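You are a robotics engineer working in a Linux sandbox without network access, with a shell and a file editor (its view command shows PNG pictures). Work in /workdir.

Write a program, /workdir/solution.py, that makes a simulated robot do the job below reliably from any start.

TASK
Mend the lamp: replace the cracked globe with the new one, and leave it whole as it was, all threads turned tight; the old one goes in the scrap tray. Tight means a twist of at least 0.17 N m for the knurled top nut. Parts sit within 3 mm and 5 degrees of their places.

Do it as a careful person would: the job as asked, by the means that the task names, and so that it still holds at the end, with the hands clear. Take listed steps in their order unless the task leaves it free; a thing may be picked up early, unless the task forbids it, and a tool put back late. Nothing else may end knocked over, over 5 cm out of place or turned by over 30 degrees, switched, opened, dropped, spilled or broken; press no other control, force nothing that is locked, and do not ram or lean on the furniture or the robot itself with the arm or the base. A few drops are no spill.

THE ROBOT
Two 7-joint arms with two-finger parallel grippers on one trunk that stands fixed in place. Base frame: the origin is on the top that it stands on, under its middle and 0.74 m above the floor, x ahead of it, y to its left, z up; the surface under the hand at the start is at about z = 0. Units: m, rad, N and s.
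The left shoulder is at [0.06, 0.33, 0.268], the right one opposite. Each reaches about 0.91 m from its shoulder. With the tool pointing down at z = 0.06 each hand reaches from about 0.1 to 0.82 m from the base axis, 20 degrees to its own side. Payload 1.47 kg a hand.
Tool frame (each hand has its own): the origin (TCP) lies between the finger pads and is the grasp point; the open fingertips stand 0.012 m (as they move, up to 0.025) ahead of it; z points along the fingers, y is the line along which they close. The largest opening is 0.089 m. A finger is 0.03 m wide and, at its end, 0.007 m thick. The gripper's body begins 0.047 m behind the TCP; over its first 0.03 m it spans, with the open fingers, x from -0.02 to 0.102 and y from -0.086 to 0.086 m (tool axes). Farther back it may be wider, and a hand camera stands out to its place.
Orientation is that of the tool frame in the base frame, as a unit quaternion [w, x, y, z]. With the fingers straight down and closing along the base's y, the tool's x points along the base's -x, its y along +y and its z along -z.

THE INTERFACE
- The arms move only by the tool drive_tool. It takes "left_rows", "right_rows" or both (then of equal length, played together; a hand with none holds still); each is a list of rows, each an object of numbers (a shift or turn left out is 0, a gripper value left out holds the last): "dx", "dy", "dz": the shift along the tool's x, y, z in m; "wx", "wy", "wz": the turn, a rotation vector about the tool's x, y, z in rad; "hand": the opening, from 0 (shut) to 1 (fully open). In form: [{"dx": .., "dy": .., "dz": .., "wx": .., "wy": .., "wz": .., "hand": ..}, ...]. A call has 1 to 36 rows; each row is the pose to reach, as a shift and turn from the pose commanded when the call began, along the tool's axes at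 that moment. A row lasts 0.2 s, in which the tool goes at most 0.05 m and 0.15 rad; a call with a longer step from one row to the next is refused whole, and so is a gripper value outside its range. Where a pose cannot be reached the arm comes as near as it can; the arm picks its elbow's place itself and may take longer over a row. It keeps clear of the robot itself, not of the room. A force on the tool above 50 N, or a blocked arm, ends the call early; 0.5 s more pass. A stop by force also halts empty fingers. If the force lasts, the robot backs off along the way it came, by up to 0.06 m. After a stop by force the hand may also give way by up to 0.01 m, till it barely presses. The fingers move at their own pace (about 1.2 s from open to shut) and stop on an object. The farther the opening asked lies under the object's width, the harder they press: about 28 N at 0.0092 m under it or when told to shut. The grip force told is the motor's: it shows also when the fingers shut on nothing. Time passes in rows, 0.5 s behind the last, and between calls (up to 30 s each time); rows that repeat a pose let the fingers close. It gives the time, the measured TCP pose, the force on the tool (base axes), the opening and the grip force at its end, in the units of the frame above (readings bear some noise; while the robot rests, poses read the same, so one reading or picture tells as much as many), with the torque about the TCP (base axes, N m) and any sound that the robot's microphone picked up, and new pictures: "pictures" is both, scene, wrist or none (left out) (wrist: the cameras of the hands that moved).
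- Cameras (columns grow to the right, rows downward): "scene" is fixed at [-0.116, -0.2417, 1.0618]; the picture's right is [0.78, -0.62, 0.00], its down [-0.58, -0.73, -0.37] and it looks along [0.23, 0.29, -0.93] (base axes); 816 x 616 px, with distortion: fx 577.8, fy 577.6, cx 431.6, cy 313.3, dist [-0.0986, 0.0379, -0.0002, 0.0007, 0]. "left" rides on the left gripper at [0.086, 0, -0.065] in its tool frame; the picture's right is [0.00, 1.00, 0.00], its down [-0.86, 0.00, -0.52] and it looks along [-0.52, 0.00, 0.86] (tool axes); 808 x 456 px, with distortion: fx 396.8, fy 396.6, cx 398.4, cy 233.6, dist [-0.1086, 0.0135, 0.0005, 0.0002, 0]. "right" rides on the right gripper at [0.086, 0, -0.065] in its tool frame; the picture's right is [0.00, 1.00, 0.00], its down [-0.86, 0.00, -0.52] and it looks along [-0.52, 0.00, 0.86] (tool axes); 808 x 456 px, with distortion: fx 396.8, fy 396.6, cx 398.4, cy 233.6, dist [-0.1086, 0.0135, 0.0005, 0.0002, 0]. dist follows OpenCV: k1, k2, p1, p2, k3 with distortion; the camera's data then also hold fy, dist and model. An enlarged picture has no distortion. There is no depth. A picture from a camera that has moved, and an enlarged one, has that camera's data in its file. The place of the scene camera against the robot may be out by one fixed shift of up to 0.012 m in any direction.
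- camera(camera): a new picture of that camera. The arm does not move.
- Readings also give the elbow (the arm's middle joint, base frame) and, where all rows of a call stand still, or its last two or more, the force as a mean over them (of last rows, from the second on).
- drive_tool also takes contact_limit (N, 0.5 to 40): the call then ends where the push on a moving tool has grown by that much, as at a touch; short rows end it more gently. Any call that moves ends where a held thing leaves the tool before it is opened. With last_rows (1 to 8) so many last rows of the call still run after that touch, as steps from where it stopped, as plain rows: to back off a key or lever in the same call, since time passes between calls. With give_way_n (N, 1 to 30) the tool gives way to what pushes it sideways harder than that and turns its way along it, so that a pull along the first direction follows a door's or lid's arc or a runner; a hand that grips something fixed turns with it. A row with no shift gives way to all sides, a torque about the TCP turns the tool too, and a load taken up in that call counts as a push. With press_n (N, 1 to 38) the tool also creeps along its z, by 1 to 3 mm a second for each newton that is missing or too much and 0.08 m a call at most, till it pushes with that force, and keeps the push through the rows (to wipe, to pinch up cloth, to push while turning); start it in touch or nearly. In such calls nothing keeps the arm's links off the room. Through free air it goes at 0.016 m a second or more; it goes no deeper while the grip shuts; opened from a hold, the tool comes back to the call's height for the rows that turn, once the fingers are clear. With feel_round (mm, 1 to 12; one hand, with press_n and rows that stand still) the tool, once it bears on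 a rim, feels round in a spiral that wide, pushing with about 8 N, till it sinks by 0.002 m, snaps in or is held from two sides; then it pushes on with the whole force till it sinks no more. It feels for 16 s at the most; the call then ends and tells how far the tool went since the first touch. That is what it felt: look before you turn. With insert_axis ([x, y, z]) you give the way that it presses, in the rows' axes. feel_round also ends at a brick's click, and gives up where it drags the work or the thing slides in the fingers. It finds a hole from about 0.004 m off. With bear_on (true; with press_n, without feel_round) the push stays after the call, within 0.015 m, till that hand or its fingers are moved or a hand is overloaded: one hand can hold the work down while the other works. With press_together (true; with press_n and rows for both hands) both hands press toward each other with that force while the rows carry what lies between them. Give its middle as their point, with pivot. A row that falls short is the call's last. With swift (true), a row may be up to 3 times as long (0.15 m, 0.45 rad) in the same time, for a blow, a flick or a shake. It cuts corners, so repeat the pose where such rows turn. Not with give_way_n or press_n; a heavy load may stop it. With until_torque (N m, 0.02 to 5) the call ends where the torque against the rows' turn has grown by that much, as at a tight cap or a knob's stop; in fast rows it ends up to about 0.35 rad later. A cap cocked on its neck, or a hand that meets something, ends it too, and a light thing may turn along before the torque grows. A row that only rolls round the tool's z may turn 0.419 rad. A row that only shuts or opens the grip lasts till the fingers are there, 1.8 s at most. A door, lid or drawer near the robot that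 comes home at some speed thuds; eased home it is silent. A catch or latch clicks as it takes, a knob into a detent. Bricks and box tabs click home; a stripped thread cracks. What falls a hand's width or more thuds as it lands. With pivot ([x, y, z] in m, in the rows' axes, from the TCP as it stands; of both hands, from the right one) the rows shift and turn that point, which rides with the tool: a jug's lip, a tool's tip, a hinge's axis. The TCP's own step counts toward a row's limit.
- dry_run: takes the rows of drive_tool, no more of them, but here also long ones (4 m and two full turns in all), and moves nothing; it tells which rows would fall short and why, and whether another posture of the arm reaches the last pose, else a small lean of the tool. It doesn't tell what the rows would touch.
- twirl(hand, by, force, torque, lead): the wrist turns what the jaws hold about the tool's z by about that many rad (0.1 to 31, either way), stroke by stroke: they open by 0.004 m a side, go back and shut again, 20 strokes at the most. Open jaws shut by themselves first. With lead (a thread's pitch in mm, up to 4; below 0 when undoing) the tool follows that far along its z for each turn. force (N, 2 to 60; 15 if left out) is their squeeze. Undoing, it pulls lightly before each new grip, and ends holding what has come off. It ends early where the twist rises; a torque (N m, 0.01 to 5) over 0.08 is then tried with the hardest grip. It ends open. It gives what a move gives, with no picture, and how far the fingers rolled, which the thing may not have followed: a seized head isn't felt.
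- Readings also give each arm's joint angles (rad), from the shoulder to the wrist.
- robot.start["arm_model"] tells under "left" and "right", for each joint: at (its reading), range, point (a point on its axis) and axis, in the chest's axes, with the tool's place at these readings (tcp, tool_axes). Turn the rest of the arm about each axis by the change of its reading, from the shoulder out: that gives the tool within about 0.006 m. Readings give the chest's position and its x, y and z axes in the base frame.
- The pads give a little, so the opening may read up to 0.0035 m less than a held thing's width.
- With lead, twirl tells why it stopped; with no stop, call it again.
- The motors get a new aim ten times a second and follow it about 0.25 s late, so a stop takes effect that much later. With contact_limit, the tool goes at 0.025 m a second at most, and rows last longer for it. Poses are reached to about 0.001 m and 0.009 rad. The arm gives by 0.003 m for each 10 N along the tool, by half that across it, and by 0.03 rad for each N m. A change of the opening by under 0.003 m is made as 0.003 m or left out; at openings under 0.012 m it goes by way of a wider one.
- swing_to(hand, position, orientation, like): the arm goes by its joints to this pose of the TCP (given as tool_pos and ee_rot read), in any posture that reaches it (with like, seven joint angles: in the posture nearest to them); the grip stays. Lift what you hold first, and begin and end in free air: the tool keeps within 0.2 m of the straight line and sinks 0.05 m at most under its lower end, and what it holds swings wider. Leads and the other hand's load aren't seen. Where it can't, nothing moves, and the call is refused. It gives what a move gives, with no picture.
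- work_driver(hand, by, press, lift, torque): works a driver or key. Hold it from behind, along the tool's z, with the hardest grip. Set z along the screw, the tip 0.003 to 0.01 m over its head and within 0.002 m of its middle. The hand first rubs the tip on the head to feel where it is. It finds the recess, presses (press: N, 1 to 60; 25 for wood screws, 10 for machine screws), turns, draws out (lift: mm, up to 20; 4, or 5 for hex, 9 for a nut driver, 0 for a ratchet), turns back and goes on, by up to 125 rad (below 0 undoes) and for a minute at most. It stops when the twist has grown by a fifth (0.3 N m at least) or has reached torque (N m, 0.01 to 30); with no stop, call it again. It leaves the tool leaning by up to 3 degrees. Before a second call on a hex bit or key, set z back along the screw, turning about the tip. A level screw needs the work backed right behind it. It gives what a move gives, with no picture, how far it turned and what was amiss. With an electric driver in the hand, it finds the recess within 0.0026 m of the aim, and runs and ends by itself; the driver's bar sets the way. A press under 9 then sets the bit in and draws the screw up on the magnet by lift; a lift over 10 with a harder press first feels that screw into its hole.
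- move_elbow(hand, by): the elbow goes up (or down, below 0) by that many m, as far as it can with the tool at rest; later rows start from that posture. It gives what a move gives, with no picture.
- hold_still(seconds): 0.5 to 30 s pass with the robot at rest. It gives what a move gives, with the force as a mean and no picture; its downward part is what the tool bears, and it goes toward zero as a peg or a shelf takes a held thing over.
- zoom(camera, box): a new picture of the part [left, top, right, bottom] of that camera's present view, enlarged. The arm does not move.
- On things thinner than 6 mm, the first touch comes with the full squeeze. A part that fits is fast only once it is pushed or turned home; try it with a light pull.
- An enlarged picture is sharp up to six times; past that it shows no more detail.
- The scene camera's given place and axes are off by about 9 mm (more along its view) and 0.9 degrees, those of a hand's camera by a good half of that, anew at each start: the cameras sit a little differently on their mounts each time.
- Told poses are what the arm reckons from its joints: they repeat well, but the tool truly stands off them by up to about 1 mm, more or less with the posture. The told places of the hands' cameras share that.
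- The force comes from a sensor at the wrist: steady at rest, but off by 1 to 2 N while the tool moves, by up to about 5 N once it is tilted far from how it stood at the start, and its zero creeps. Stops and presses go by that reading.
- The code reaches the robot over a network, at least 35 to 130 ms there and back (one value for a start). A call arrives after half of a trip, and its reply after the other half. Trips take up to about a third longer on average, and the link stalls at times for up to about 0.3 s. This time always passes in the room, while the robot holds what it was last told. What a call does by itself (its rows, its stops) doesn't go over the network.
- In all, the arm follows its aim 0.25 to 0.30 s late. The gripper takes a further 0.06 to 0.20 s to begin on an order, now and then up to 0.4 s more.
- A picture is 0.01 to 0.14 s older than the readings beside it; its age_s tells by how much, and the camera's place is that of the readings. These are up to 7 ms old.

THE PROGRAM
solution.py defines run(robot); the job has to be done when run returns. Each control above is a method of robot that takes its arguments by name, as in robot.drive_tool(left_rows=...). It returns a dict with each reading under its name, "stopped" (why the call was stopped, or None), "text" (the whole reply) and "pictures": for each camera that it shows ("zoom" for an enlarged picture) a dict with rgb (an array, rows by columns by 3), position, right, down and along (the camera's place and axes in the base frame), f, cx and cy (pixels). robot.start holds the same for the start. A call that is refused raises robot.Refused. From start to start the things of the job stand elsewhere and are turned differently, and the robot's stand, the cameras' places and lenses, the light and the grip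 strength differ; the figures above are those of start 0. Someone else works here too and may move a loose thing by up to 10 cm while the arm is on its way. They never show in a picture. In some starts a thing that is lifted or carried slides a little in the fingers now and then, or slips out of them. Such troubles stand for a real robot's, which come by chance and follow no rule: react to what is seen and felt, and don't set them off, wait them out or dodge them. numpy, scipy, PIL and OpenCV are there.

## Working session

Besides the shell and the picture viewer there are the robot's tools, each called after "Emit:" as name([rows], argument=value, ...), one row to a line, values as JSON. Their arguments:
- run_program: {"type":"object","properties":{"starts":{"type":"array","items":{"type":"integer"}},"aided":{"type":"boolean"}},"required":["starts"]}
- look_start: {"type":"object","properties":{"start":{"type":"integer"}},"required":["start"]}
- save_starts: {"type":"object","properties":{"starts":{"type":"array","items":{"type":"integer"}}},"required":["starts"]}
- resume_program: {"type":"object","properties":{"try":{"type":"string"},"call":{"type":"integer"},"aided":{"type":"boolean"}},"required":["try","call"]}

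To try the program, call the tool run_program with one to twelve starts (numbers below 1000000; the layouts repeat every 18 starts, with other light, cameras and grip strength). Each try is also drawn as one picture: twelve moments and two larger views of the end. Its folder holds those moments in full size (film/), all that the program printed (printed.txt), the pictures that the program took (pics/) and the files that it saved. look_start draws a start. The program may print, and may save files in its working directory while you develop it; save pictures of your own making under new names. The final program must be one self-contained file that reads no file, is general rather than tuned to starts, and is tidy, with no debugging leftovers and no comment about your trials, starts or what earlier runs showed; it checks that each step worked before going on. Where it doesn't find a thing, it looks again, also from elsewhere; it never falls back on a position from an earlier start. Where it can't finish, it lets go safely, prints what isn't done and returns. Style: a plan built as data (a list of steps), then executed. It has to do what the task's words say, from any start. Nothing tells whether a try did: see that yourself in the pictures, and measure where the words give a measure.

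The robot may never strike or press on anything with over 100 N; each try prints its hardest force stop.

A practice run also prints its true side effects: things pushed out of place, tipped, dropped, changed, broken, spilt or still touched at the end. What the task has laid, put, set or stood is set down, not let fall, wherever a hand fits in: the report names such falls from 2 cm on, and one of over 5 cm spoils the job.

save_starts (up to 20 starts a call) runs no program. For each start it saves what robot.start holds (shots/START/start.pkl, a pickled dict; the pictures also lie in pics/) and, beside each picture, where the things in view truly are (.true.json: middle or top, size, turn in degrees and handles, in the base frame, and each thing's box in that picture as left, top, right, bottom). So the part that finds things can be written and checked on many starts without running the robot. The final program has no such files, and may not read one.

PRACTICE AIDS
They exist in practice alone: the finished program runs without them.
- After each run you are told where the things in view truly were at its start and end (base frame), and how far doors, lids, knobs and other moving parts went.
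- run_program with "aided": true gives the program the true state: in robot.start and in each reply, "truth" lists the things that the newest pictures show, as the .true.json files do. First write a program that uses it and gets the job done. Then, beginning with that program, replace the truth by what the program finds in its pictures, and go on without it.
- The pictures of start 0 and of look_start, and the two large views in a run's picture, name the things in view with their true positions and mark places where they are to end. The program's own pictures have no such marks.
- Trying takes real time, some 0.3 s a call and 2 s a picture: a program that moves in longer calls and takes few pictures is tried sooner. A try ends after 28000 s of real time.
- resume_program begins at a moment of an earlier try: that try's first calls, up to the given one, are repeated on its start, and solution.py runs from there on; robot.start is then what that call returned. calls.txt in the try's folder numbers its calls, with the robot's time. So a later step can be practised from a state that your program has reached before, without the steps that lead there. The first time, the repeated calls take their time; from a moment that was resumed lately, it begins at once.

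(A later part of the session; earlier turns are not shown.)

```bash
cd /workdir; cat src/j_work.py
```

```text
PROBES = [(0, 0), *(0.0016 * CIRCLE[[0, 10, 7, 17, 13, 3]]), *(0.0032 * CIRCLE[[0, 10, 5, 15, 2, 12, 8, 18]])]
TIGHT, TIGHT_ENOUGH = 0.235, 0.19
STROKES = (3.2, 2.0)
WHOLE_THREAD = 2 * np.pi * (THREAD_START - PARTS['top nut'].seat) / THREAD_PITCH


class Job(Workshop):
    """The steps of the plan. Each can be begun again after a trouble, and goes on from how things stand."""

    def __init__(self, robot):
        super().__init__(robot)
        self.undone, self.push, self.last_arm = 0.0, 11.0, None
        self.spots, self.bad_spots = {}, []

    # ---- steps

    def survey(self):
        for name in ('lamp', 'tray', 'new globe'):
            if name not in self.things:
                self.hunt(name, [view for _, view in self.views])
        self.map_room()
        if not self.mounts:
            station = min((self.lamp_station(arm, 'top nut') for arm in self.arms), key=lambda s: s.cost)
            self.travel(station)
            self.last_arm = station.arm
            self.sight(station.arm, 'lamp')
        self.set_scene_camera()

    def carry(self, name, goal):
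        arm = next((arm for arm in self.arms if arm.load == name), None)
        if arm is None:
            station = self.station_to_take(name, goal)
            arm = self.last_arm = station.arm
            self.take(station, name)
        if goal == 'bench':
            return self.set_aside([arm])
        station = self.goal_station(arm, name, goal)
        if station.cost > 150 + self.goal_station(self.other(arm), name, goal).cost:
            self.set_aside([arm, self.other(arm)])
            raise Moved(f'the {name} is handed over')
        self.travel(station)
        if goal == 'tray':
            self.put_in_tray(arm)
        else:
            self.put_on_lamp(station)

    def loosen(self):
        arm = self.reach_nut(-1)
        twists = self.wrench(arm, -0.1, lambda twists: len(twists) > 6 and max(twists[-2:]) < 0.1)
        if twists[-1] > 0.1:
            raise Trouble('the top nut does not come loose')

    def run_down(self):
        arm = self.reach_nut(1)
        for _ in range(4):
            seated = arm.twirl(31, torque=0.06)
            self.undone = max(self.undone - abs(self.readings['fingers rolled']), 0.0)
            if seated and self.undone < 12:
                self.undone = 0.0
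                return self.rise(arm)
        raise Trouble('the top nut does not run down')

    def tighten(self):
        arm = self.reach_nut(1)
        twists = self.wrench(arm, 0.06, lambda twists: twists[-1] > TIGHT or np.sum(np.array(twists) > 0.13) > 7)
        if max(twists) < TIGHT_ENOUGH:
            self.push += 3
            raise Trouble('the top nut is not tight')

    def inspect(self):
        for arm in self.arms:
            self.rise(arm)
        view = self.sight(self.last_arm, 'lamp')
        if fit([view], self.things['lamp'], ON_BENCH)[2] < 0.4:
            raise Trouble('the lamp does not look whole')

    # ---- choosing

    def reluctance(self, station):
        return station.cost + 10 * (station.arm.side not in self.mounts) + 12 * (station.arm is not self.last_arm)

    def hand_with(self, name):
        part = PARTS[name]
        return np.vstack([finger_balls(part.opening), body_balls(part_at(name, part.grip * UP, -UP))])

    def lamp_station(self, arm, name, way=-1, coming_from=None):
        part = PARTS[name]
        least = max(ROD_TIP + part.grip + 0.012, 0.28)
        return self.station(arm, self.things['lamp'].foot, part.seat + part.grip,
                            [TRAVEL_HEIGHT, (TRAVEL_HEIGHT + least) / 2, least], 'lamp',
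                            way * np.array(STROKES) if name == 'top nut' else [0.0], self.hand_with(name), coming_from)

    def bench_station(self, arm, name, foot, target, coming_from=None):
        return self.station(arm, foot, foot[2] + PARTS[name].grip, [TRAVEL_HEIGHT, 0.26, 0.18], target, [0.0],
                            self.hand_with(name), coming_from)

    def goal_station(self, arm, name, goal, coming_from=None):
        if goal == 'lamp':
            return self.lamp_station(arm, name, 1, coming_from)
        return self.bench_station(arm, name, self.things['tray'].foot + TRAY_FLOOR * UP, 'tray', coming_from)

    def station_to_take(self, name, goal):
        """Chooses the arm that takes a part, with an eye to where the part is to go."""
        stations = [self.lamp_station(arm, name) if name in self.stack
                    else self.bench_station(arm, name, self.things[name].foot, name) for arm in self.arms]
        onward = np.zeros(2) if goal == 'bench' else np.array(
            [self.goal_station(s.arm, name, goal, s.postures[0]).cost for s in stations])
        onward = np.minimum(onward, onward[::-1] + 150)
        return stations[np.argmin([self.reluctance(station) for station in stations] + onward)]

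    def free_spot(self, name, arms):
        """A place of bare bench for a part, near the lamp and in good reach of the arms."""
        ground, radius = GRID[:, :, 0], PARTS[name].solid.radius
        taken = list(self.things.values()) + [part_at(*spot) for spot in self.spots.items()]
        clearance = [np.linalg.norm(ground - thing.foot * [1, 1, 0], axis=2) - thing.radius for thing in taken]
        spare = np.min([self.room.bare] + clearance, 0) - radius
        distance = np.linalg.norm(ground - self.things['lamp'].foot, axis=2)
        costs = strain(spare, 0.05) + 20 * abs(distance - 0.19) + strain(self.room.trust, 0.08) + BLOCKED * (spare < 0.01)
        for spot in self.bad_spots:
            costs += 30 * (np.linalg.norm(ground - spot, axis=2) < 0.05)
        for arm in arms:
            costs += 60 * np.maximum(abs(np.linalg.norm(ground - arm.chain.base, axis=2) - 0.45) - 0.15, 0)
        best = BLOCKED, None
        for _ in range(12):
            cell = np.unravel_index(costs.argmin(), costs.shape)
            if costs[cell] + 4 < best[0]:
                cost = costs[cell] + sum(self.bench_station(arm, name, ground[cell], 'bench').cost for arm in arms)
                best = min(best, (cost, ground[cell]), key=lambda choice: choice[0])
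            costs[np.linalg.norm(ground - ground[cell], axis=2) < 0.06] += BLOCKED
        if best[1] is None:
            raise Trouble(f'there is no room for the {name}')
        return best[1]

    def set_scene_camera(self):
        """Corrects the scene camera by the lamp, and places the tray and the new globe better with it."""
        view, lamp = self.look('scene'), self.things['lamp']
        seen = self.matches('lamp', [view], lamp.foot, 0.06)
        if seen:
            shift = view.pixels(seen[0].middle) - view.pixels(lamp.middle)
            self.mounts['scene'] = np.r_[0, 0, 0, shift[1] / view.f, -shift[0] / view.f, 0]
        self.views.append(('scene', view))
        for camera, view in self.views:
            view.remount(self.mounts.get(camera))
        for name in ('tray', 'new globe'):
            seen = self.matches(name, [view for _, view in self.views], self.things[name].foot, 0.09)
            self.things[name] = seen[0] if seen else self.things[name]
        self.map_room()

    # ---- taking

    def take(self, station, name):
        arm, part, on_lamp = station.arm, PARTS[name], name in self.stack
        self.travel(station)
        home = 'lamp' if on_lamp else name
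        self.sight(arm, home)
        arm.opening = part.opening
        arm.drive(self.things[home].foot + (on_lamp * part.seat + part.solid.height + 0.04) * UP)
        view = self.sight(arm, home)
        body = self.things[home]
        if on_lamp:
            body = self.nut_on_lamp() if name == 'top nut' else self.part_on_lamp(view, name, 0.001)
        self.come_round(arm, name, body)
        if on_lamp and name == 'top nut':
            self.unscrew(arm)
        else:
            self.shut_on(arm, name)
            if on_lamp and not self.comes_free(arm, part.entry - part.seat + 0.005):
                raise Trouble(f'the {name} does not come off')
        position, axes = arm.pose
        aside = 0 if on_lamp else axes[:, 0] * (axes[:2, 0] @ (body.foot - position)[:2])
        arm.hold(name, part_at(name, position + aside + part.grip * axes[:, 2], -axes[:, 2]))
        if on_lamp:
            self.restack(self.stack[:-1])
        else:
            del self.things[name]
        self.rise(arm)

    def part_on_lamp(self, view, name, slack):
        lamp = self.things['lamp']
        expected = part_at(name, lamp.foot + PARTS[name].seat * UP)
        below = lamp_with(self.stack[:self.stack.index(name)], lamp.foot)
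        body, _, found = fit([view], expected, [slack, slack, 0, 0, 0, 0], [below])
        return body if found > 0.4 else expected

    def nut_on_lamp(self):
        height = min(PARTS['top nut'].seat + THREAD_PITCH * self.undone / (2 * np.pi), THREAD_START)
        return part_at('top nut', self.things['lamp'].foot + height * UP)

    def come_round(self, arm, name, body):
        """Lowers the open fingers round a part."""
        arm.opening, grasp = PARTS[name].opening, body.foot + PARTS[name].grip * UP
        if arm.aim[0][2] > grasp[2] + 0.04 or np.linalg.norm((arm.aim[0] - grasp)[:2]) > 0.002:
            arm.drive(grasp + 0.03 * UP)
        if arm.drive(grasp, step=0.005, contact_limit=5):
            raise Trouble(f'the fingers met something on their way round the {name}')

    def shut_on(self, arm, name):
        arm.set_jaws(0.0)
        if abs(arm.width - PARTS[name].width) > 0.004:
            raise Trouble(f'the fingers did not shut on the {name}')

    def comes_free(self, arm, way=0.012):
        """Pulls lightly at the gripped part, and goes back if the lamp holds it."""
        height = arm.pose[0][2]
        if not arm.rise_to(height + way, step=way / 10, contact_limit=7 + max(arm.reading('ft_force')[2], 0) / 2):
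            return True
        arm.rise_to(height)
        return False

    # ---- the nut

    def reach_nut(self, way):
        """Brings open fingers round the nut on the lamp, to turn it that way; returns the arm."""
        station = min((self.lamp_station(arm, 'top nut', way) for arm in self.arms), key=self.reluctance)
        arm = self.last_arm = station.arm
        self.travel(station)
        self.sight(arm, 'lamp')
        arm.opening = PARTS['top nut'].opening
        arm.drive(self.nut_on_lamp().foot + 0.06 * UP)
        self.sight(arm, 'lamp')
        self.come_round(arm, 'top nut', self.nut_on_lamp().moved(0.001 * UP))
        return arm

    def wrench(self, arm, step, enough):
        """Turns the nut in small steps till the twists read are enough, and returns them.
        The hand bears straight down meanwhile, so that the loose lamp neither tips nor turns along."""
        force, torque, twists = arm.reading('ft_force'), arm.reading('ft_torque')[2], [0.0]
        self.shut_on(arm, 'top nut')
        for share in (0, 0.3, 0.6, 0.9, 1, 1):
            arm.bear(force + share * self.push * UP)
        while len(twists) < 25 and not enough(twists):
            arm.bear(force + self.push * UP, step)
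            twists.append(np.sign(step) * (arm.reading('ft_torque')[2] - torque))
        for share in (0.4, 0, 0):
            arm.bear(force + share * self.push * UP)
        arm.set_jaws(PARTS['top nut'].opening)
        arm.aim = arm.pose
        self.rise(arm)
        return twists

    def unscrew(self, arm):
        """Turns the loosened nut till it is off its thread, and ends holding it."""
        for _ in range(3):
            off = arm.twirl(-25)
            self.undone = min(self.undone + abs(self.readings['fingers rolled']), WHOLE_THREAD)
            if off and arm.opening == 0:
                return
        self.shut_on(arm, 'top nut')
        if not self.comes_free(arm):
            raise Trouble('the top nut does not come off')

    def start_thread(self, station):
        """Turns the nut, which lies on the rod, till its thread holds."""
        arm = station.arm
        arm.roll(station.roll, 2, press_n=4, until_torque=0.08)
        if self.comes_free(arm):
            arm.hold(self.stack[-1], part_at('top nut', arm.pose[0] - PARTS['top nut'].grip * UP))
            self.restack(self.stack[:-1])
            raise Trouble('the thread did not take the top nut')
        self.undone = WHOLE_THREAD - station.roll

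    # ---- putting

    def see_load(self, arm, view):
        """Measures how the part sits in the fingers."""
        thought, axes = arm.holding, arm.pose[1]
        body, _, found = fit([view], thought, [0.0005, 0.0015, 0.001, 0, 0, 0], (), FIRST_FIT[3:], axes=axes)
        slid, _, slid_found = fit([view], thought, [0.004, 0.0015, 0.006, 0.005, 0.06, 0], (), FIRST_FIT, axes=axes)
        change = max(np.linalg.norm(slid.foot - thought.foot) / 0.003, np.linalg.norm(slid.axis - thought.axis) / 0.03)
        if change > 1 and slid_found > found + 0.15:
            body, found = slid, slid_found
        if found > 0.35:
            arm.hold(arm.load, body)

    def bring_load(self, arm, foot, **options):
        """Moves the hand so that the held part stands upright with its foot there."""
        axes = arm.aim[1]
        lean = np.cross(axes @ arm.held.axis, UP)
        axes = turned(lean) @ axes if np.linalg.norm(lean) > 0.02 else axes
        return arm.drive(foot + arm.held.height / 2 * UP - axes @ arm.held.middle, axes, **options)

    def lower_load(self, arm, foot, entry):
        """Lowers the held part till it touches; returns how far it then stands above the foot given."""
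        if not self.bring_load(arm, np.r_[foot[:2], entry + 0.005], step=0.005, contact_limit=5):
            if not self.bring_load(arm, foot - 0.01 * UP, step=0.002, contact_limit=3.5):
                return -np.inf
        return arm.holding.foot[2] - foot[2]

    def stand_on(self, arm, foot, above):
        """Sets the held part down on a level place, coming from the height above."""
        name = arm.load
        self.bring_load(arm, foot + above * UP)
        if not -0.008 < self.lower_load(arm, foot, foot[2]) < 0.012:
            raise Trouble(f'the {name} does not come to stand where it should')
        self.things[name], arm.load = part_at(name, np.r_[arm.holding.foot[:2], foot[2]]), None
        arm.set_jaws(PARTS[name].opening)
        self.rise(arm)

    def set_aside(self, arms):
        """Stands the first arm's part on the bench, where the arms reach it. Larger parts choose their places first."""
        arm = arms[0]
        for name in self.stack[1:] + [arm.load]:
            if name not in self.spots:
                self.spots[name] = self.free_spot(name, arms)
        spot = self.spots.pop(arm.load)
        self.bad_spots.append(spot)
        self.travel(self.bench_station(arm, arm.load, spot, 'bench'))
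        self.see_load(arm, self.look(arm.side, arm.holding))
        self.stand_on(arm, spot, 0.025)
        self.bad_spots.pop()

    def put_in_tray(self, arm):
        view = self.look(arm.side, self.things['tray'])
        self.see_load(arm, view)
        self.sight(arm, 'tray', view)
        name = arm.load
        self.stand_on(arm, self.things['tray'].foot + TRAY_FLOOR * UP, 0.05)
        view = self.look(arm.side, self.things[name])
        if fit([view], self.things[name], ON_BENCH)[2] < 0.3:
            for stray in self.matches(name, [view], self.things[name].foot, 0.2)[:1]:
                self.things[name] = stray
                raise Moved(f'the {name} stands beside the tray')

    def put_on_lamp(self, station):
        arm, name = station.arm, station.arm.load
        part, top = PARTS[name], arm.aim[0][2]
        seat = THREAD_START if name == 'top nut' else part.seat
        hover = min(ROD_TIP + 0.02, top - part.grip)
        self.bring_load(arm, self.things['lamp'].foot + hover * UP - part.solid.radius * arm.aim[1][:, 0])
        view = self.look(arm.side, self.things['lamp'])
        self.see_load(arm, view)
        self.sight(arm, 'lamp', view)
        centre = self.things['lamp'].foot
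        self.bring_load(arm, centre + hover * UP)
        for probe in PROBES:
            foot = centre + np.r_[probe, seat]
            if self.lower_load(arm, foot, part.entry) > part.leeway:
                arm.roll(0.0, 8, press_n=6)
            if arm.holding.foot[2] - seat < part.leeway:
                break
            arm.rise_to(arm.pose[0][2] + 0.005)
        else:
            raise Trouble(f'the {name} does not go onto the lamp')
        arm.load = None
        self.restack(self.stack + [name])
        if name == 'top nut':
            self.start_thread(station)
        arm.set_jaws(part.opening)
        self.rise(arm)

    # ---- after a trouble

    def recover(self, trouble):
        self.spots.clear()
        for arm in self.arms:
            if isinstance(trouble, Slipped) and arm.load and arm.width < 0.6 * PARTS[arm.load].width:
                self.things[arm.load], arm.load = part_at(arm.load, arm.holding.foot * [1, 1, 0]), None
            with suppress(Trouble):
                if not arm.load and arm.opening == 0:
                    arm.set_jaws(min(arm.width + 0.02, FULL_OPENING))
                self.rise(arm)

    def let_go(self):
        """Sets down what the hands still hold: on a free place, or else where they are."""
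        for arm in self.arms:
            if arm.load:
                attempt(self, 'let go', Job.set_aside, [arm])
            if arm.load:
                with suppress(Trouble):
                    arm.rise_to(0.02, step=0.01, contact_limit=4)
                    arm.load = None
                    arm.set_jaws(FULL_OPENING)
                    self.rise(arm)


PLAN = [
    ('find the lamp, the scrap tray and the new globe', Job.survey),
    ('loosen the top nut', Job.loosen),
    ('unscrew the top nut and set it aside', Job.carry, 'top nut', 'bench'),
    ('set the cowl aside', Job.carry, 'cowl', 'bench'),
    ('set the shade aside', Job.carry, 'shade', 'bench'),
    ('put the cracked globe in the scrap tray', Job.carry, 'cracked globe', 'tray'),
    ('fit the new globe', Job.carry, 'new globe', 'lamp'),
    ('put the shade back', Job.carry, 'shade', 'lamp'),
    ('put the cowl back', Job.carry, 'cowl', 'lamp'),
    ('start the top nut on its thread', Job.carry, 'top nut', 'lamp'),
    ('run the top nut down', Job.run_down),
    ('turn the top nut tight', Job.tighten),
    ('take the hands clear and look the lamp over', Job.inspect),
]


def attempt(job, title, step, *arguments):
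    """Does a step, beginning it anew after each trouble; tells whether it got done."""
    for _ in range(10):
        try:
            step(job, *arguments)
            return True
        except Trouble as trouble:
            print(f'{title}: {trouble}')
            job.recover(trouble)
    return False


def run(robot):
    job = Job(robot)
    for number, entry in enumerate(PLAN):
        if not attempt(job, *entry):
            job.let_go()
            print('Not done:', '; '.join(title for title, *_ in PLAN[number:]))
            return
    print('The lamp is mended.')
```

```bash
cd /workdir; cat src/h_arm.py; cat dev/expc.py; cat dev/exp10.py; cat dev/dbg.py
```

```text
# ---------------------------------------------------------------- an arm

FULL_OPENING = 0.089
GIVE = 0.0006  # how far the commanded pose lies beyond the tool for each newton of a press
ROW_KEYS = ('dx', 'dy', 'dz', 'wx', 'wy', 'wz')


class Slipped(Trouble):
    """The held part has left the fingers."""


class Arm:
    """Moves one arm, and keeps what it holds (load: its name; held: its body in the tool frame)."""

    def __init__(self, robot, readings, side):
        self.robot, self.readings, self.side = robot, readings, side
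        self.chain = Chain(robot.start, side)
        self.aim, self.opening = self.pose, self.width
        self.load, self.held, self.shunned = None, None, []

    def reading(self, name):
        return np.array(self.readings[f'{self.side}_{name}'], float)

    @property
    def pose(self):
        return self.reading('tool_pos'), Rotation.from_quat(np.roll(self.reading('ee_rot'), -1)).as_matrix()

    @property
    def posture(self):
        return self.reading('joint angles')

    @property
    def width(self):
        return float(self.reading('grip_width'))

    @property
    def holding(self):
        position, axes = self.pose
        return part_at(self.load, position + axes @ self.held.foot, axes @ self.held.axis)

    def hold(self, name, body):
        position, axes = self.pose
        self.load, self.held = name, part_at(name, (body.foot - position) @ axes, body.axis @ axes)

    def extra_balls(self):
        return np.vstack([finger_balls(self.width)] + ([body_balls(self.held)] if self.load else []))

    def bulk(self):
        centres, radii, link = self.chain.bulk(self.posture[None], self.extra_balls())
        return np.c_[centres[0], radii], link

    def call(self, control, **arguments):
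        """Makes a call and keeps track of the commanded pose (aim); tells whether a limit asked for ended it."""
        try:
            reply = getattr(self.robot, control)(**arguments)
        except self.robot.Refused as refusal:
            raise Trouble(f'the {self.side} arm refused a move: {refusal}')
        self.readings.update(reply)
        (position, axes), (wanted, wanted_axes), stopped = self.pose, self.aim, reply['stopped'] or ''
        if 'measured' in stopped or control == 'twirl':
            self.aim = self.pose
        elif stopped or 'press_n' in arguments:
            depth = GIVE * max(self.reading('ft_force')[2], 0) * ('press_n' in arguments)
            self.aim = np.r_[wanted[:2], position[2] - depth], wanted_axes @ turned(roll_between(wanted_axes, axes) * UP)
        if self.load and self.width < 0.6 * PARTS[self.load].width:
            raise Slipped(f'the {self.load} slipped out of the fingers')
        if stopped and 'asked' not in stopped and 'come off' not in stopped:
            raise Trouble(f'the {self.side} arm was stopped: {stopped}')
        return bool(stopped)

    def play(self, moves, **options):
        """Plays rows of shifts and turns from the commanded pose."""
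        rows = [dict(zip(ROW_KEYS, map(float, move)), hand=self.opening / FULL_OPENING) for move in moves]
        position, axes = self.aim
        self.aim = position + axes @ moves[-1][:3], axes @ turned(moves[-1][3:])
        return self.call('drive_tool', **{f'{self.side}_rows': rows}, **options)

    def check_arrival(self):
        (position, axes), (wanted, wanted_axes) = self.pose, self.aim
        if np.linalg.norm(position - wanted) > 0.006 or np.linalg.norm(axes - wanted_axes) > 0.07:
            self.aim = self.pose
            self.shunned.append(self.posture)
            raise Trouble(f'the {self.side} arm fell short')
        if abs(position[2] - wanted[2]) > 0.0012:
            self.aim = np.r_[wanted[:2], position[2]], wanted_axes

    def drive(self, position, axes=None, step=0.04, **options):
        start, start_axes = self.aim
        turn = Rotation.from_matrix(start_axes.T @ (start_axes if axes is None else axes)).as_rotvec()
        count = int(min(36, 1 + max(np.linalg.norm(position - start) / step, np.linalg.norm(turn) / 0.13)))
        stopped = self.play(np.outer(np.arange(1, count + 1) / count, np.r_[(position - start) @ start_axes, turn]),
                            **options)
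        if not options:
            self.check_arrival()
        return stopped

    def rise_to(self, height, **options):
        return self.drive(np.r_[self.aim[0][:2], height], **options)

    def roll(self, angle, pauses, **options):
        """Rolls about the tool's z after some rows at rest."""
        shares = np.r_[np.zeros(pauses), np.linspace(0, 1, int(abs(angle) / 0.3) + 2)[1:]]
        return self.play(np.outer(shares, [0, 0, 0, 0, 0, angle]), **options)

    def bear(self, force, turn=0.0):
        """A small step that brings the force on the gripping tool toward the one given, with a roll."""
        shift = (self.reading('ft_force') - force) * GIVE * [0.3, 0.3, 0.8]
        shift -= 0.3 * shift[2] * unit((self.chain.base - self.aim[0]) * [1, 1, 0])
        self.play([np.r_[shift @ self.aim[1], 0, 0, turn]])

    def twirl(self, by, **options):
        """Turns the nut between the fingers, stroke by stroke; tells whether it came to the end of its thread."""
        ended = self.call('twirl', hand=self.side, by=float(by), lead=float(1000 * THREAD_PITCH * np.sign(by)), **options)
        self.opening = self.width if self.reading('gripper_force') < 3 else 0.0
        return ended

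    def set_jaws(self, opening):
        self.opening = opening
        self.play(np.zeros((1, 6)))

    def swing(self, goal):
        """Goes by the joints, in pieces along which the tool neither strays nor sinks much."""
        line = np.linspace(self.posture, goal, 25)
        places, axes = self.chain.pose(line)
        first = 0
        while first < len(line) - 1:
            for last in range(len(line) - 1, first, -1):
                piece = places[first:last + 1]
                stray = piece - np.linspace(piece[0], piece[-1], len(piece))
                if np.linalg.norm(stray, axis=1).max() < 0.12 and piece[:, 2].min() > piece[[0, -1], 2].min() - 0.03:
                    break
            quaternion = np.roll(Rotation.from_matrix(axes[last]).as_quat(), 1)
            self.shunned.append(line[last])
            self.call('swing_to', hand=self.side, position=places[last].tolist(), orientation=quaternion.tolist(),
                      like=line[last].tolist())
            self.shunned.pop()
            self.aim, first = (places[last], axes[last]), last
            self.check_arrival()
            if abs(self.posture - line[last]).max() > 0.4:
                raise Trouble(f'the {self.side} arm took another posture than planned')
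class _X:
    def __init__(s, job, arm):
        s.job, s.arm = job, arm; s.force, s.torque = arm.reading('ft_force'), arm.reading('ft_torque')[2]; s.rel = None; s.cum = 0; s.T = {}; s.mid = arm.posture[6]
        s.note('begin')
    def note(s, tag=''):
        s.T.update({t['name']: t for t in s.job.readings.get('truth') or []}); T = s.T; n = T['knurled top nut']
        rel = n['yaw'] - T['lamp tank']['yaw'] if 'lamp tank' in T else n['yaw'] - 90
        if s.rel is not None: s.cum += (rel - s.rel + 180) % 360 - 180
        s.rel = rel; a = s.arm
        print(f" X {tag} cum{s.cum:.0f} nz{n['centre'][2]*1e3:.0f} {n['foot_top_z'][0]*1e3:.0f} t{n['tilt']} T{a.reading('ft_torque')[2]-s.torque:.2f} Fz{a.reading('ft_force')[2]-s.force[2]:.1f} w{a.width*1e3:.1f} z{a.pose[0][2]*1e3:.1f} cowl{T.get('vent cowl',n)['yaw']:.0f} sh{T['lamp shade']['centre'][2]*1e3:.0f} tank{T['lamp tank']['yaw']:.0f}")
    def steps(s, step, n, push, stop=lambda T: False):
        for k in range(n):
            s.arm.bear(s.force + push * UP, step); s.note()
            if stop(s.arm.reading('ft_torque')[2] - s.torque): return True
    def shut(s, push=0):
        s.arm.set_jaws(0.0)
        if push:
            for share in (0.3, 0.6, 0.9, 1): s.arm.bear(s.force + share * push * UP)
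    def regrip(s, back, z=None):
        s.arm.set_jaws(0.036); a = s.arm
        a.roll(back, 0)
        for k in range(2):
            p, R = a.pose; a.aim = a.pose
            a.play([np.r_[(np.array([0, 0, z - p[2]])) @ R, Rotation.from_matrix(R.T @ turned(np.cross(R[:, 2], -UP)) @ R).as_rotvec()]])
            if abs(a.pose[0][2] - z) < 0.0005: break
        s.shut()
    def fast(s, by):
        n = int(abs(by) / 0.4) + 1
        s.arm.play(np.outer(np.arange(1, n + 1) / n, [0, 0, by / 2 / np.pi * 0.001, 0, 0, by])); s.cum += -np.degrees(by); s.rel += -np.degrees(by); s.note('fast')
def exp(job):
    if 'top nut' not in job.stack: job.carry('top nut', 'lamp')
    arm = job.reach_nut(1); x = _X(job, arm); x.cum = 2243 - 183
    z = lambda: 0.2201 - (2243 - x.cum) / 360e3 + 0.0278
    x.shut(); x.steps(0.1963, 16, 0)
    while x.cum > 400: x.regrip(-3.14, z()); x.fast(3.14)
    for k in range(4):
        x.regrip(-3.14, z())
        if x.steps(0.1963, 16, 0, lambda T: T > 0.06): break
    x.steps(0, 3, 11)
    x.steps(0.08, 14, 11, lambda T: T > 0.25)
    x.steps(-0.08, 10, 11)
PLAN[8:] = [('exp', exp)]


# ================================================================ DEV ONLY
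import pickle, time, traceback
import builtins, resource
_log = open('log.txt', 'a', buffering=1) if not __name__ == '__main__' else None
def print(*a, **k):
    builtins.print(*a, **k, file=_log)
    if _log and a and str(a[0])[:1] not in ' =': builtins.print(*a, **k)
np.set_printoptions(precision=4, suppress=True, linewidth=200)
_S = {'n': 0, 'truth': {}, 'pic': 0, 't': 0}
def _v(x, k=1e3, p=1): return '[' + ' '.join(f'%.{p}f' % (k * a) for a in np.ravel(x)) + ']'
_short = {'new globe': 'new', 'lamp shade': 'shade', 'vent cowl': 'cowl', 'knurled top nut': 'nut', 'cracked globe': 'old', 'scrap tray': 'tray', 'lamp leaflet': 'leaf', 'lamp tank': 'tank'}
class _Proxy:
    def __init__(s, r): s.r = r; s.start = r.start; s.Refused = r.Refused; s.truth(r.start)
    def truth(s, rep):
        out = ''
        for t in rep.get('truth') or []:
            if 'centre' not in t: continue
            n = _short.get(t['name'], t['name']); new = (t['centre'], t['yaw'], t['tilt']); old = _S['truth'].get(n)
            if old is None or np.abs(np.subtract(new[0], old[0])).max() > 0.0015 or abs(new[2] - old[2]) > 1 or (n in ('tank', 'tray', 'leaf') and abs(new[1] - old[1]) > 1):
                out += f' <{n} {_v(new[0], p=0)} y{new[1]:.0f} t{new[2]}>'; _S['truth'][n] = new
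        return out
    def __getattr__(s, name):
        def f(**kw):
            try: rep = getattr(s.r, name)(**kw)
            except s.r.Refused as e: print('   REFUSED', name, e); raise
            _S['n'] += 1; _S['t'] = rep.get('time', _S['t']); _S['last'] = s.truth(rep)
            if name in ('camera', 'zoom'): print(f"  #{_S['n']} {name} {kw}{_S['last']}")
            return rep
        return f
_call = Arm.call
def _dcall(self, control, **kw):
    aim = self.aim if control != 'swing_to' else (np.array(kw['position']), Rotation.from_quat(np.roll(kw['orientation'], -1)).as_matrix())
    try: return _call(self, control, **kw)
    finally:
        p, R = self.pose; rows = kw.get(self.side + '_rows')
        opt = {k[:7]: v for k, v in kw.items() if k in ('contact_limit', 'press_n', 'until_torque', 'give_way_n')}
        extra = [l for l in self.readings['text'].split('\n') if any(w in l for w in ('sound', 'thud', 'click', 'crack', 'short', 'slid'))]
        print(f"  #{_S['n']} t{_S['t']:.0f} {self.side[0]} {control[:5] + (' %.1f rolled %s' % (kw['by'], self.readings.get('fingers rolled')) if control == 'twirl' else '') if rows is None else 'rows%d wz%.2f' % (len(rows), rows[-1]['wz'])} {opt or ''} p{_v(p)} e{_v(p - aim[0])} r{_v(Rotation.from_matrix(R @ aim[1].T).as_rotvec(), p=0)} w{self.width * 1e3:.1f}/{float(self.reading('gripper_force')):.0f} F{_v(self.reading('ft_force'), 1)} T{self.reading('ft_torque')[2]:.2f} q{_v(self.posture, 1, 2)}"
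              + (f" like{_v(kw['like'], 1, 2)}" if control == 'swing_to' and np.abs(self.posture - kw['like']).max() > 0.05 else '') + (f" STOP {self.readings['stopped'][:150]}" if self.readings['stopped'] else '') + _S.get('last', ''), *extra)
Arm.call = _dcall
_fit = fit
_names = {id(TANK): 'lamp', id(NEW_GLOBE): 'new', id(OLD_GLOBE): 'old', id(SHADE): 'shade', id(COWL): 'cowl', id(NUT): 'nut', id(ROD): 'rod'}
def fit(views, body, slack, others=(), reaches=(8, 5, 2.5, 2, 1.5), mount=None, axes=np.eye(3)):
    out = _fit(views, body, slack, others, reaches, mount, axes)
    print(f"    fit {_names[id(body.solids[0][0])]} v{[getattr(v, 'number', 0) for v in views]} foot{_v(out[0].foot)} d{_v((out[0].middle - body.middle) @ axes)} tilt{_v(out[0].axis[:2], p=0)} found {out[2]:.2f}" + (f' mount{_v(out[1])}' if mount is not None else ''))
    return out
_search = search
def search(views, bodies, reach):
    out = _search(views, bodies, reach)
    print(f"    search {type(bodies[0]).__name__ if isinstance(bodies[0], Tray) else _names[id(bodies[0].solids[0][0])]} v{[getattr(v, 'number', 0) for v in views]} {reach}:", *[f'{s:.2f}{_v(b.foot[:2], p=0)}' for s, b in out[:3]])
    return out
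_look = Workshop.look
def _dlook(self, camera, focus=None, picture=None):
    picture = picture or self.robot.camera(camera=camera)['pictures'][camera]
    view = _look(self, camera, focus, picture); view.number = _S['pic']; _S['pic'] += 1
    pickle.dump(dict(picture=picture, camera=camera, mount=self.mounts.get(camera), clear=np.packbits(view.clear), roomy=np.packbits(view.roomy), stack=list(self.stack), call=_S['n'],
                     things={k: (b.foot, getattr(b, 'yaw', b.axis)) for k, b in self.things.items()}, truth=dict(_S['truth']),
                     arms={a.side: (a.pose, a.width, a.posture, a.load, a.load and (a.held.foot, a.held.axis)) for a in self.arms}), open(f'view_{view.number:03d}.pkl', 'wb'))
    return view
Workshop.look = _dlook
def _trace(cls, name):
    f = getattr(cls, name)
    def g(self, *a, **k):
        print(f' {name}', *[x if isinstance(x, str) else f'{x.arm.side} cost {x.cost:.1f} roll {x.roll}' if isinstance(x, Station) else x.side if isinstance(x, Arm) else '' for x in a])
        return f(self, *a, **k)
    setattr(cls, name, g)
for _n in ('travel', 'hunt', 'calibrate', 'take', 'set_aside', 'put_in_tray', 'put_on_lamp', 'wrench', 'unscrew', 'recover'): _trace(Job, _n)

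import sys, types, os, copy
_mod = sys.modules['lampdev'] = types.ModuleType('lampdev')
for _c in (Job, Arm, Chain, Body, Tray, View, Room): _c.__module__ = 'lampdev'; setattr(_mod, _c.__name__, _c)
_solids = [TANK, GALLERY, ROD, NEW_GLOBE, OLD_GLOBE, SHADE, COWL, NUT]
class _P(pickle.Pickler):
    def persistent_id(s, o):
        if isinstance(o, _Proxy): return 'robot'
        if isinstance(o, Solid): return _solids.index(o)
def _dump(job, k):
    j = copy.copy(job); j.views = []
    for c, v in job.views:
        v = copy.copy(v); v.rgb = v.tones = None; v.colours = {WOOD: (v.colours[WOOD] > .5)}; j.views.append((c, v))
    job.readings.pop('pictures', None)
    _P(open(f'state_{k}_call{_S["n"]}.pkl', 'wb')).dump((j, _S, k))
def _wrap(k, step):
    def g(job, *a):
        if _S.get('step') != k:
            _S['step'] = k; print(f'==== step {k} {PLAN[k - _S.get("skip", 0)][0]} at call {_S["n"]}')
            if k: _dump(job, k)
        return step(job, *a)
    return g
PLAN[:] = [(e[0], _wrap(k, e[1])) + e[2:] for k, e in enumerate(PLAN)]
_run = run
def run(robot):
    t = time.time(); proxy = _Proxy(robot)
    try:
        if 'arm_model' not in robot.start or robot.start['time'] > 0:
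            class U(pickle.Unpickler):
                def persistent_load(s, i): return proxy if i == 'robot' else _solids[i]
            job, S, k = U(open(open('/workdir/dev/resume.txt').read().strip(), 'rb')).load()
            _S.update(S); _S['skip'] = k; _S['step'] = None; del PLAN[:k]
            Job.__new__ = lambda c, *a: job if a else object.__new__(c); Job.__init__ = lambda s, r: None
        _run(proxy)
    except Exception: print(traceback.format_exc())
    print('real', round(time.time() - t), 'cpu', round(time.process_time()), 'sim', _S['t'], 'pics', _S['pic'], 'MB', resource.getrusage(0).ru_maxrss // 1024)
```

```bash
cd /workdir; cat src/g_route.py src/f_room.py src/e_chain.py
```

```text
# ---------------------------------------------------------------- planning (costs are in seconds)

BLOCKED = 1000.0
OWN_ROOM, ELBOW_ROOM = 0.26, 0.035  # taken to be free round an arm's base; kept free between the arms


def strain(gap, margin=0.05):
    return 20 * np.maximum(1 - gap / margin, 0) ** 2


def duration(a, b):
    move = abs(a - b)
    return move.max(-1) + 0.4 * move[..., :6].sum(-1)


def ball_gap(centres, radii, others, other_radii):
    """The least gap between two sets of balls, for each posture."""
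    square = np.sum(centres ** 2, -1)[..., None] + np.sum(others ** 2, -1)[..., None, :] \
        - 2 * centres @ np.swapaxes(others, -1, -2)
    return (np.sqrt(np.maximum(square, 0)) - radii[:, None] - other_radii).min((-1, -2))


class Planner:
    """Finds postures and routes for one arm with what it holds (extra: balls in the tool frame).
    Of the rest of the robot, the fixed balls bar the way, and the yielding ones make way at a cost."""

    def __init__(self, chain, extra, room, things, fixed, yielding, shunned):
        self.chain, self.extra, self.room, self.things = chain, extra, room, things
        self.fixed, self.yielding, self.shunned = fixed, yielding, np.reshape(shunned, (-1, 7))

    def crowding(self, q, target=None):
        """What it costs to be in these postures. With a target, the hand may touch that thing and the bench."""
        centres, radii, link = self.chain.bulk(q, self.extra)
        moving, wary = link >= 2, (link >= 2) & ((link < 7) | (target is None))
        fixed, yielding = (ball_gap(centres[:, moving], radii[moving], x[:, :3], x[:, 3]) for x in (self.fixed, self.yielding))
        gaps = [fixed, (centres[:, wary, 2] - radii[wary]).min(1)]
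        for outer, inner in ((link == 7, link <= 3), ((link == 5) | (link == 6), link <= 2)):
            gaps.append(ball_gap(centres[:, outer], radii[outer], centres[:, inner], radii[inner]))
        for name, thing in self.things.items():
            which = wary if name == target else moving
            x, y, z = np.moveaxis(centres[:, which], -1, 0)
            for at_x, at_y, radius, bottom, top in thing.drums():
                aside = np.maximum(np.hypot(x - at_x, y - at_y) - radius, 0)
                gaps.append((np.hypot(aside, z - np.clip(z, bottom, top)) - radii[which]).min(1))
        gap = np.min(gaps, 0)
        clutter, ground = self.room.gaps(centres[:, moving])
        ground = np.maximum(ground, OWN_ROOM - np.linalg.norm((centres[:, moving] - self.chain.base)[..., :2], axis=2))
        clutter, ground = ((x - radii[moving]).min(1) for x in (clutter, ground))
        return BLOCKED * (gap < 0.004) + strain(gap) + strain(clutter) + 0.5 * strain(ground, 0.03) \
            + 12 * ramp(yielding, ELBOW_ROOM + 0.02, ELBOW_ROOM)

    def awkwardness(self, q):
        """The cost of working near joint limits, near full stretch, or as in a posture that has failed."""
        spare = np.minimum(q - self.chain.limits[0], self.chain.limits[1] - q).min(1)
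        agility = np.linalg.svd(self.chain.motion(q)[2], compute_uv=False)[:, -1]
        return strain(spare, 0.45) + strain(agility, 0.11) + BLOCKED * (agility < 0.025) + self.ill_fame(q)

    def ill_fame(self, q):
        return 20 * np.sum(abs(q[:, None] - self.shunned).max(2) < 0.35, 1)

    def glide(self, q, position, roll=0.0, target=None):
        """Follows a straight move of the tool, with a roll, from these postures: its cost and the postures on the way."""
        start, axes = self.chain.pose(q)
        count = int(np.ceil(max(np.linalg.norm(position - start, axis=1).max() / 0.06, abs(roll) / 0.5, 1)))
        steps, lost = [q], np.zeros(len(q), bool)
        for share in np.arange(1, count + 1) / count:
            q, reached = self.chain.solve(q, start + share * (position - start), axes @ turned(share * roll * UP))
            steps.append(q)
            lost |= ~reached
        cost = np.max([self.crowding(step, target) + self.awkwardness(step) for step in steps], 0)
        return cost + BLOCKED * lost, np.stack(steps, 1)

    def stations(self, place, low, high, target=None, roll=0.0):
        """Ways to work up and down over a place, with a roll at the low end.
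        Returns their costs and their postures (station, step, joint), which run from the top down."""
        chain, bottom = self.chain, np.r_[place[:2], low]
        seeds = np.random.default_rng(0).uniform(*(0.7 * chain.limits + 0.3 * chain.limits.mean(0)), (160, 7))
        seeds[:, 0] = chain.sense * np.arctan2(*(bottom - chain.base)[1::-1])
        seeds[:60, 1:6] = [-0.3, 0, 2, 0, 1.3] + 0.5 * seeds[:60, 1:6] * [0, 1, 0, 0, 0]
        q, reached = chain.solve(seeds, bottom, DOWNWARD, rounds=30, any_roll=True)
        if not reached.any():
            return np.array([10 * BLOCKED]), chain.at[None, None]
        q = q[reached] * ([1] * 6 + [0])
        q = q[np.sort(np.unique(np.round(q / 0.3), axis=0, return_index=True)[1])]
        middles = np.arange(-6, 7) * 0.4 * (1 - abs(roll) / 5.5)
        q = (q[:, None] + np.outer(middles, np.eye(7)[6])).reshape(-1, 7)
        cost = self.crowding(q, target) + self.awkwardness(q) + 2 * abs(q[:, [2, 4]]).sum(1)
        q = q[np.argsort(cost)[:130]]
        if roll:
            q = self.glide(q, bottom, -roll / 2, target)[1][:, -1]
        cost, column = self.glide(q, np.r_[place[:2], high], 0.0, target)
        rolling, sweep = self.glide(q, bottom, roll, target)
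        return np.maximum(cost, rolling) + 0.5 * abs(q[:, [2, 4]]).sum(1), np.concatenate([column[:, ::-1], sweep], 1)

    def leg_costs(self, starts, goals):
        counts = np.ceil(duration(starts, goals) / 0.16).astype(int) + 1
        q = np.vstack([np.linspace(a, b, n + 2)[1:-1] for a, b, n in zip(starts, goals, counts)])
        cost = np.concatenate([self.crowding(chunk) for chunk in np.array_split(q, len(q) // 150 + 1)])
        cost += self.ill_fame(q) + 60 * (1 + self.chain.pose(q)[1][:, 2, 2])
        return np.array([leg.max() + 0.1 * leg.sum() for leg in np.split(cost, np.cumsum(counts)[:-1])]) \
            + duration(starts, goals) + 1

    def route(self, start, goal):
        """The cheapest way found from one posture to another, as its cost and the postures to go by."""
        best = self.leg_costs(start[None], goal[None])[0], [start, goal]
        fair = duration(start, goal) + 4 + 2 * self.crowding(np.array([start, goal])).max()
        for spread in (0.3, 0.7):
            if best[0] < fair + 20 * (spread > 0.5):
                break
            chance = np.random.default_rng(len(self.shunned))
            vias = start + np.outer(np.linspace(0, 1, 120), goal - start) + spread * chance.normal(size=(120, 7))
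            places = self.chain.pose(vias)[0]
            places[:, 2] = np.clip(places[:, 2], 0.4, 0.55)
            vias[::2] = self.chain.solve(vias[::2], places[::2], DOWNWARD, any_roll=True)[0]
            vias = np.clip(vias, self.chain.limits[0] + 0.15, self.chain.limits[1] - 0.15)
            detour = self.crowding(vias) + 0.5 * self.awkwardness(vias) + duration(start, vias) + duration(vias, goal)
            nodes = np.vstack([start, vias[np.argsort(detour)[:int(12 + 20 * spread)]], goal])
            costs, pairs = np.zeros((len(nodes), len(nodes))), np.triu_indices(len(nodes), 1)
            costs[pairs] = self.leg_costs(nodes[pairs[0]], nodes[pairs[1]])
            total, before = dijkstra(costs, directed=False, indices=len(nodes) - 1, return_predecessors=True)
            order = [0]
            while before[order[-1]] >= 0:
                order.append(before[order[-1]])
            if total[0] < best[0]:
                best = total[0], list(nodes[order])
        return best

# ---------------------------------------------------------------- the room

CELL = 0.015
GRID = np.stack(np.meshgrid(*(np.arange(low, high, CELL) for low, high in ((-0.7, 1.1), (-1.2, 1.2), (0, 0.31))),
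                            indexing='ij'), -1)


def field_at(field, points):
    index = np.moveaxis(points[..., :field.ndim] - GRID[0, 0, 0, :field.ndim], -1, 0) / CELL
    return ndimage.map_coordinates(field, index, order=1, mode='nearest')


def hull_of(points):
    """The cells of the ground that lie in the convex hull of the points."""
    index = np.round((points[:, 1::-1] - GRID[0, 0, 0, 1::-1]) / CELL).astype(np.int32)
    return cv2.fillConvexPoly(np.zeros(GRID.shape[:2], np.uint8), cv2.convexHull(index), 1) > 0


class Room:
    """What the pictures tell of the space over the bench: a ray that ends on wood has met nothing on its way.
    Walls are of wood too, so the ground is trusted only near the things, the places and the robot's points."""

    def __init__(self, views, things, places, robot):
        free, barred = np.zeros((2,) + GRID.shape[:3], bool)
        for view in views:
            wood, clear = (view.colours[WOOD] > 0.5).astype(np.uint8), view.clear * view.roomy
            wood = cv2.morphologyEx(wood, cv2.MORPH_CLOSE, np.ones((7, 7), np.uint8)) * clear
            unknown = np.ones_like(wood)
            for thing in things:
                for _, points in thing.patches():
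                    view.fill(unknown, points, 0)
            pixels, depth = view.pixels(GRID), view.depth(GRID)
            doubt = np.where(depth > 0.05, view.doubt * view.f / np.maximum(depth, 0.05), np.inf)
            inward = [view.sample(cv2.distanceTransform(mask, cv2.DIST_L2, 3), pixels)
                      for mask in (wood, clear - wood, unknown)]
            free |= inward[0] > 0.4 * doubt
            barred |= (inward[1] > 2) & (inward[2] > 1.5 * doubt)
        trusted = np.vstack([places] + [thing.foot for thing in things])
        beyond = [ndimage.distance_transform_edt(~hull_of(x)) * CELL for x in (trusted, np.vstack([trusted, robot]))]
        self.trust = np.maximum(0.16 - beyond[0], 0.08 - beyond[1])
        self.bare = ndimage.distance_transform_edt(free[..., 0]) * CELL - CELL / 2
        bench = hull_of(np.vstack([GRID[self.bare > 0.04][:, 0], trusted]))
        clutter = barred & ~free
        clutter &= ndimage.binary_opening(clutter[..., 0] & bench, np.ones((3, 3)))[..., None]
        clutter[0, 0, 0] = True
        self.clutter = (ndimage.distance_transform_edt(~clutter) - ndimage.distance_transform_edt(clutter)) * CELL

    def gaps(self, points):
        """How far these points are from the clutter, and from the end of the trusted ground."""
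        clutter = field_at(self.clutter, points) + np.maximum(points[..., 2] - GRID[0, 0, -1, 2], 0)
        return clutter, field_at(self.trust, points)

# ---------------------------------------------------------------- the arm's build

def balls(a, b, radius):
    """Balls (x, y, z, radius) that fill a capsule."""
    count = int(np.ceil(np.linalg.norm(np.subtract(b, a)) / max(0.9 * radius, 0.012))) + 1
    return np.c_[np.linspace(a, b, count), np.full(count, radius)]


# Capsules of the right arm with all joints at zero, from its base: (link, end, end, radius). The left is its mirror.
LINKS = [(0, (0, 0, .03), (0, 0, .16), .057), (1, (0, 0, .21), (0, 0, .268), .052),
         (2, (0, .078, .268), (0, .078, .38), .05), (2, (0, .03, .385), (0, 0, .45), .05),
         (3, (.015, 0, .5), (.052, 0, .56), .048), (4, (.052, -.058, .56), (-.025, -.058, .645), .045),
         (4, (-.025, 0, .65), (-.025, 0, .77), .043), (5, (-.025, -.03, .8), (-.025, -.06, .84), .035),
         (5, (-.025, -.055, .87), (-.025, -.055, .905), .038), (6, (-.025, 0, .903), (-.06, 0, .903), .044),
         (6, (-.101, 0, .89), (-.101, 0, .99), .043)]
# The gripper's body, knuckles, side box and camera, in the tool frame.
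GRIPPER = np.vstack([balls((0, -.022, -.115), (0, .022, -.115), .036), balls((0, -.028, -.08), (0, .028, -.08), .03),
                     balls((0, -.066, -.06), (0, .066, -.06), .021), balls((-.04, 0, -.12), (-.04, 0, -.095), .023),
                     balls((.055, 0, -.087), (.088, 0, -.072), .019)])
MAST = np.vstack([balls((0, 0, .02), (0, 0, .06), .047), balls((.04, 0, .1), (-.08, 0, .1), .032),
                  balls((0, 0, .13), (-.115, 0, .55), .024), balls((-.12, 0, .58), (-.16, 0, .78), .035),
                  balls((-.14, -.03, .85), (-.14, .03, .85), .06)])


def finger_balls(width):
    tip = fingertip(width)
    return np.array([(x, side * (width / 2 + out), tip - back, radius) for side in (-1, 1) for x in (-0.008, 0.008)
                     for out, back, radius in ((0.004, 0.008, 0.008), (0.007, 0.024, 0.01), (0.012, 0.043, 0.014))])


def body_balls(body):
    """Balls that about fill a small body."""
    radius = min(0.45 * body.radius, body.height / 2)
    heights = np.linspace(radius, body.height - radius, 3)
    centres = body.rings([body.radius - 0.8 * radius] * 3, heights)[:, ::3].reshape(-1, 3)
    return np.c_[centres, np.full(len(centres), radius)]


class Chain:
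    """One arm's kinematics, for many postures at a time."""

    def __init__(self, start, side):
        model = start['arm_model'][side]
        chest, origin = np.array(start['chest axes'], float).T, np.array(start['chest position'], float)
        self.at, self.limits = np.array(model['at'], float), np.array(model['range'], float).T
        self.points, self.axes = np.array(model['point']) @ chest.T + origin, unit(np.array(model['axis']) @ chest.T)
        self.tcp, self.tool = chest @ model['tcp'] + origin, chest @ np.array(model['tool_axes']).T
        self.base, self.sense = self.points[0] * [1, 1, 0], np.sign(self.axes[0, 2])
        self.skews = np.cross(np.eye(3), self.axes[:, None])
        turns, shifts = self.frames(np.zeros((1, 7)))
        parts = [(link, balls(a, b, radius)) for link, a, b, radius in LINKS]
        self.link = np.concatenate([[link] * len(part) for link, part in parts])
        self.balls = np.vstack([part for _, part in parts])
        placed = self.balls[:, :3] * [1, self.sense, 1] + self.base - shifts[0, self.link]
        self.balls[:, :3] = np.einsum('bji,bj->bi', turns[0, self.link], placed)

    def frames(self, q):
        """Turn and shift of each link from where it stood in the model."""
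        angle = (q - self.at)[..., None, None]
        own = np.eye(3) + np.sin(angle) * self.skews + (1 - np.cos(angle)) * (self.skews @ self.skews)
        turns, shifts = [np.tile(np.eye(3), (len(q), 1, 1))], [np.zeros((len(q), 3))]
        for i, point in enumerate(self.points):
            turns.append(turns[-1] @ own[:, i])
            shifts.append(shifts[-1] + (turns[-2] - turns[-1]) @ point)
        return np.stack(turns, 1), np.stack(shifts, 1)

    def pose(self, q):
        turns, shifts = self.frames(q)
        return turns[:, 7] @ self.tcp + shifts[:, 7], turns[:, 7] @ self.tool

    def bulk(self, q, extra):
        """Centres and radii of the balls of the arm, the gripper and the extra ones (tool frame), and their links."""
        turns, shifts = self.frames(q)
        hand = np.vstack([GRIPPER, extra])
        points = np.vstack([self.balls[:, :3], self.tcp + hand[:, :3] @ self.tool.T])
        link = np.r_[self.link, [7] * len(hand)]
        return np.einsum('nbij,bj->nbi', turns[:, link], points) + shifts[:, link], np.r_[self.balls[:, 3], hand[:, 3]], link

    def motion(self, q):
        """The tool's place and axes, and how each joint shifts and turns it (turns weighed by 0.3 m)."""
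        turns, shifts = self.frames(q)
        tcp, tool = turns[:, 7] @ self.tcp + shifts[:, 7], turns[:, 7] @ self.tool
        spins = np.einsum('njab,jb->nja', turns[:, :7], self.axes)
        levers = tcp[:, None] - np.einsum('njab,jb->nja', turns[:, :7], self.points) - shifts[:, :7]
        return tcp, tool, np.concatenate([np.cross(spins, levers), 0.3 * spins], 2)

    def solve(self, q, position, axes, rounds=5, any_roll=False):
        """Moves the postures to a tool pose by the least joint motion; returns them and which have got there."""
        for _ in range(rounds + 1):
            tcp, tool, rates = self.motion(q)
            if any_roll:
                twist = np.cross(tool[..., 2], axes[..., 2])
            else:
                twist = Rotation.from_matrix(axes @ tool.transpose(0, 2, 1)).as_rotvec()
            miss = np.c_[position - tcp, 0.3 * twist]
            step = (rates @ np.linalg.solve(rates.transpose(0, 2, 1) @ rates + 1e-4 * np.eye(6), miss[..., None]))[..., 0]
            q = np.clip(q + step / np.maximum(1, abs(step).max(1, keepdims=True) / 0.5), *self.limits)
        return q, (np.linalg.norm(miss, axis=1) < 5e-4) & (np.sum(tool[..., 2] * axes[..., 2], -1) > 0.9)
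```

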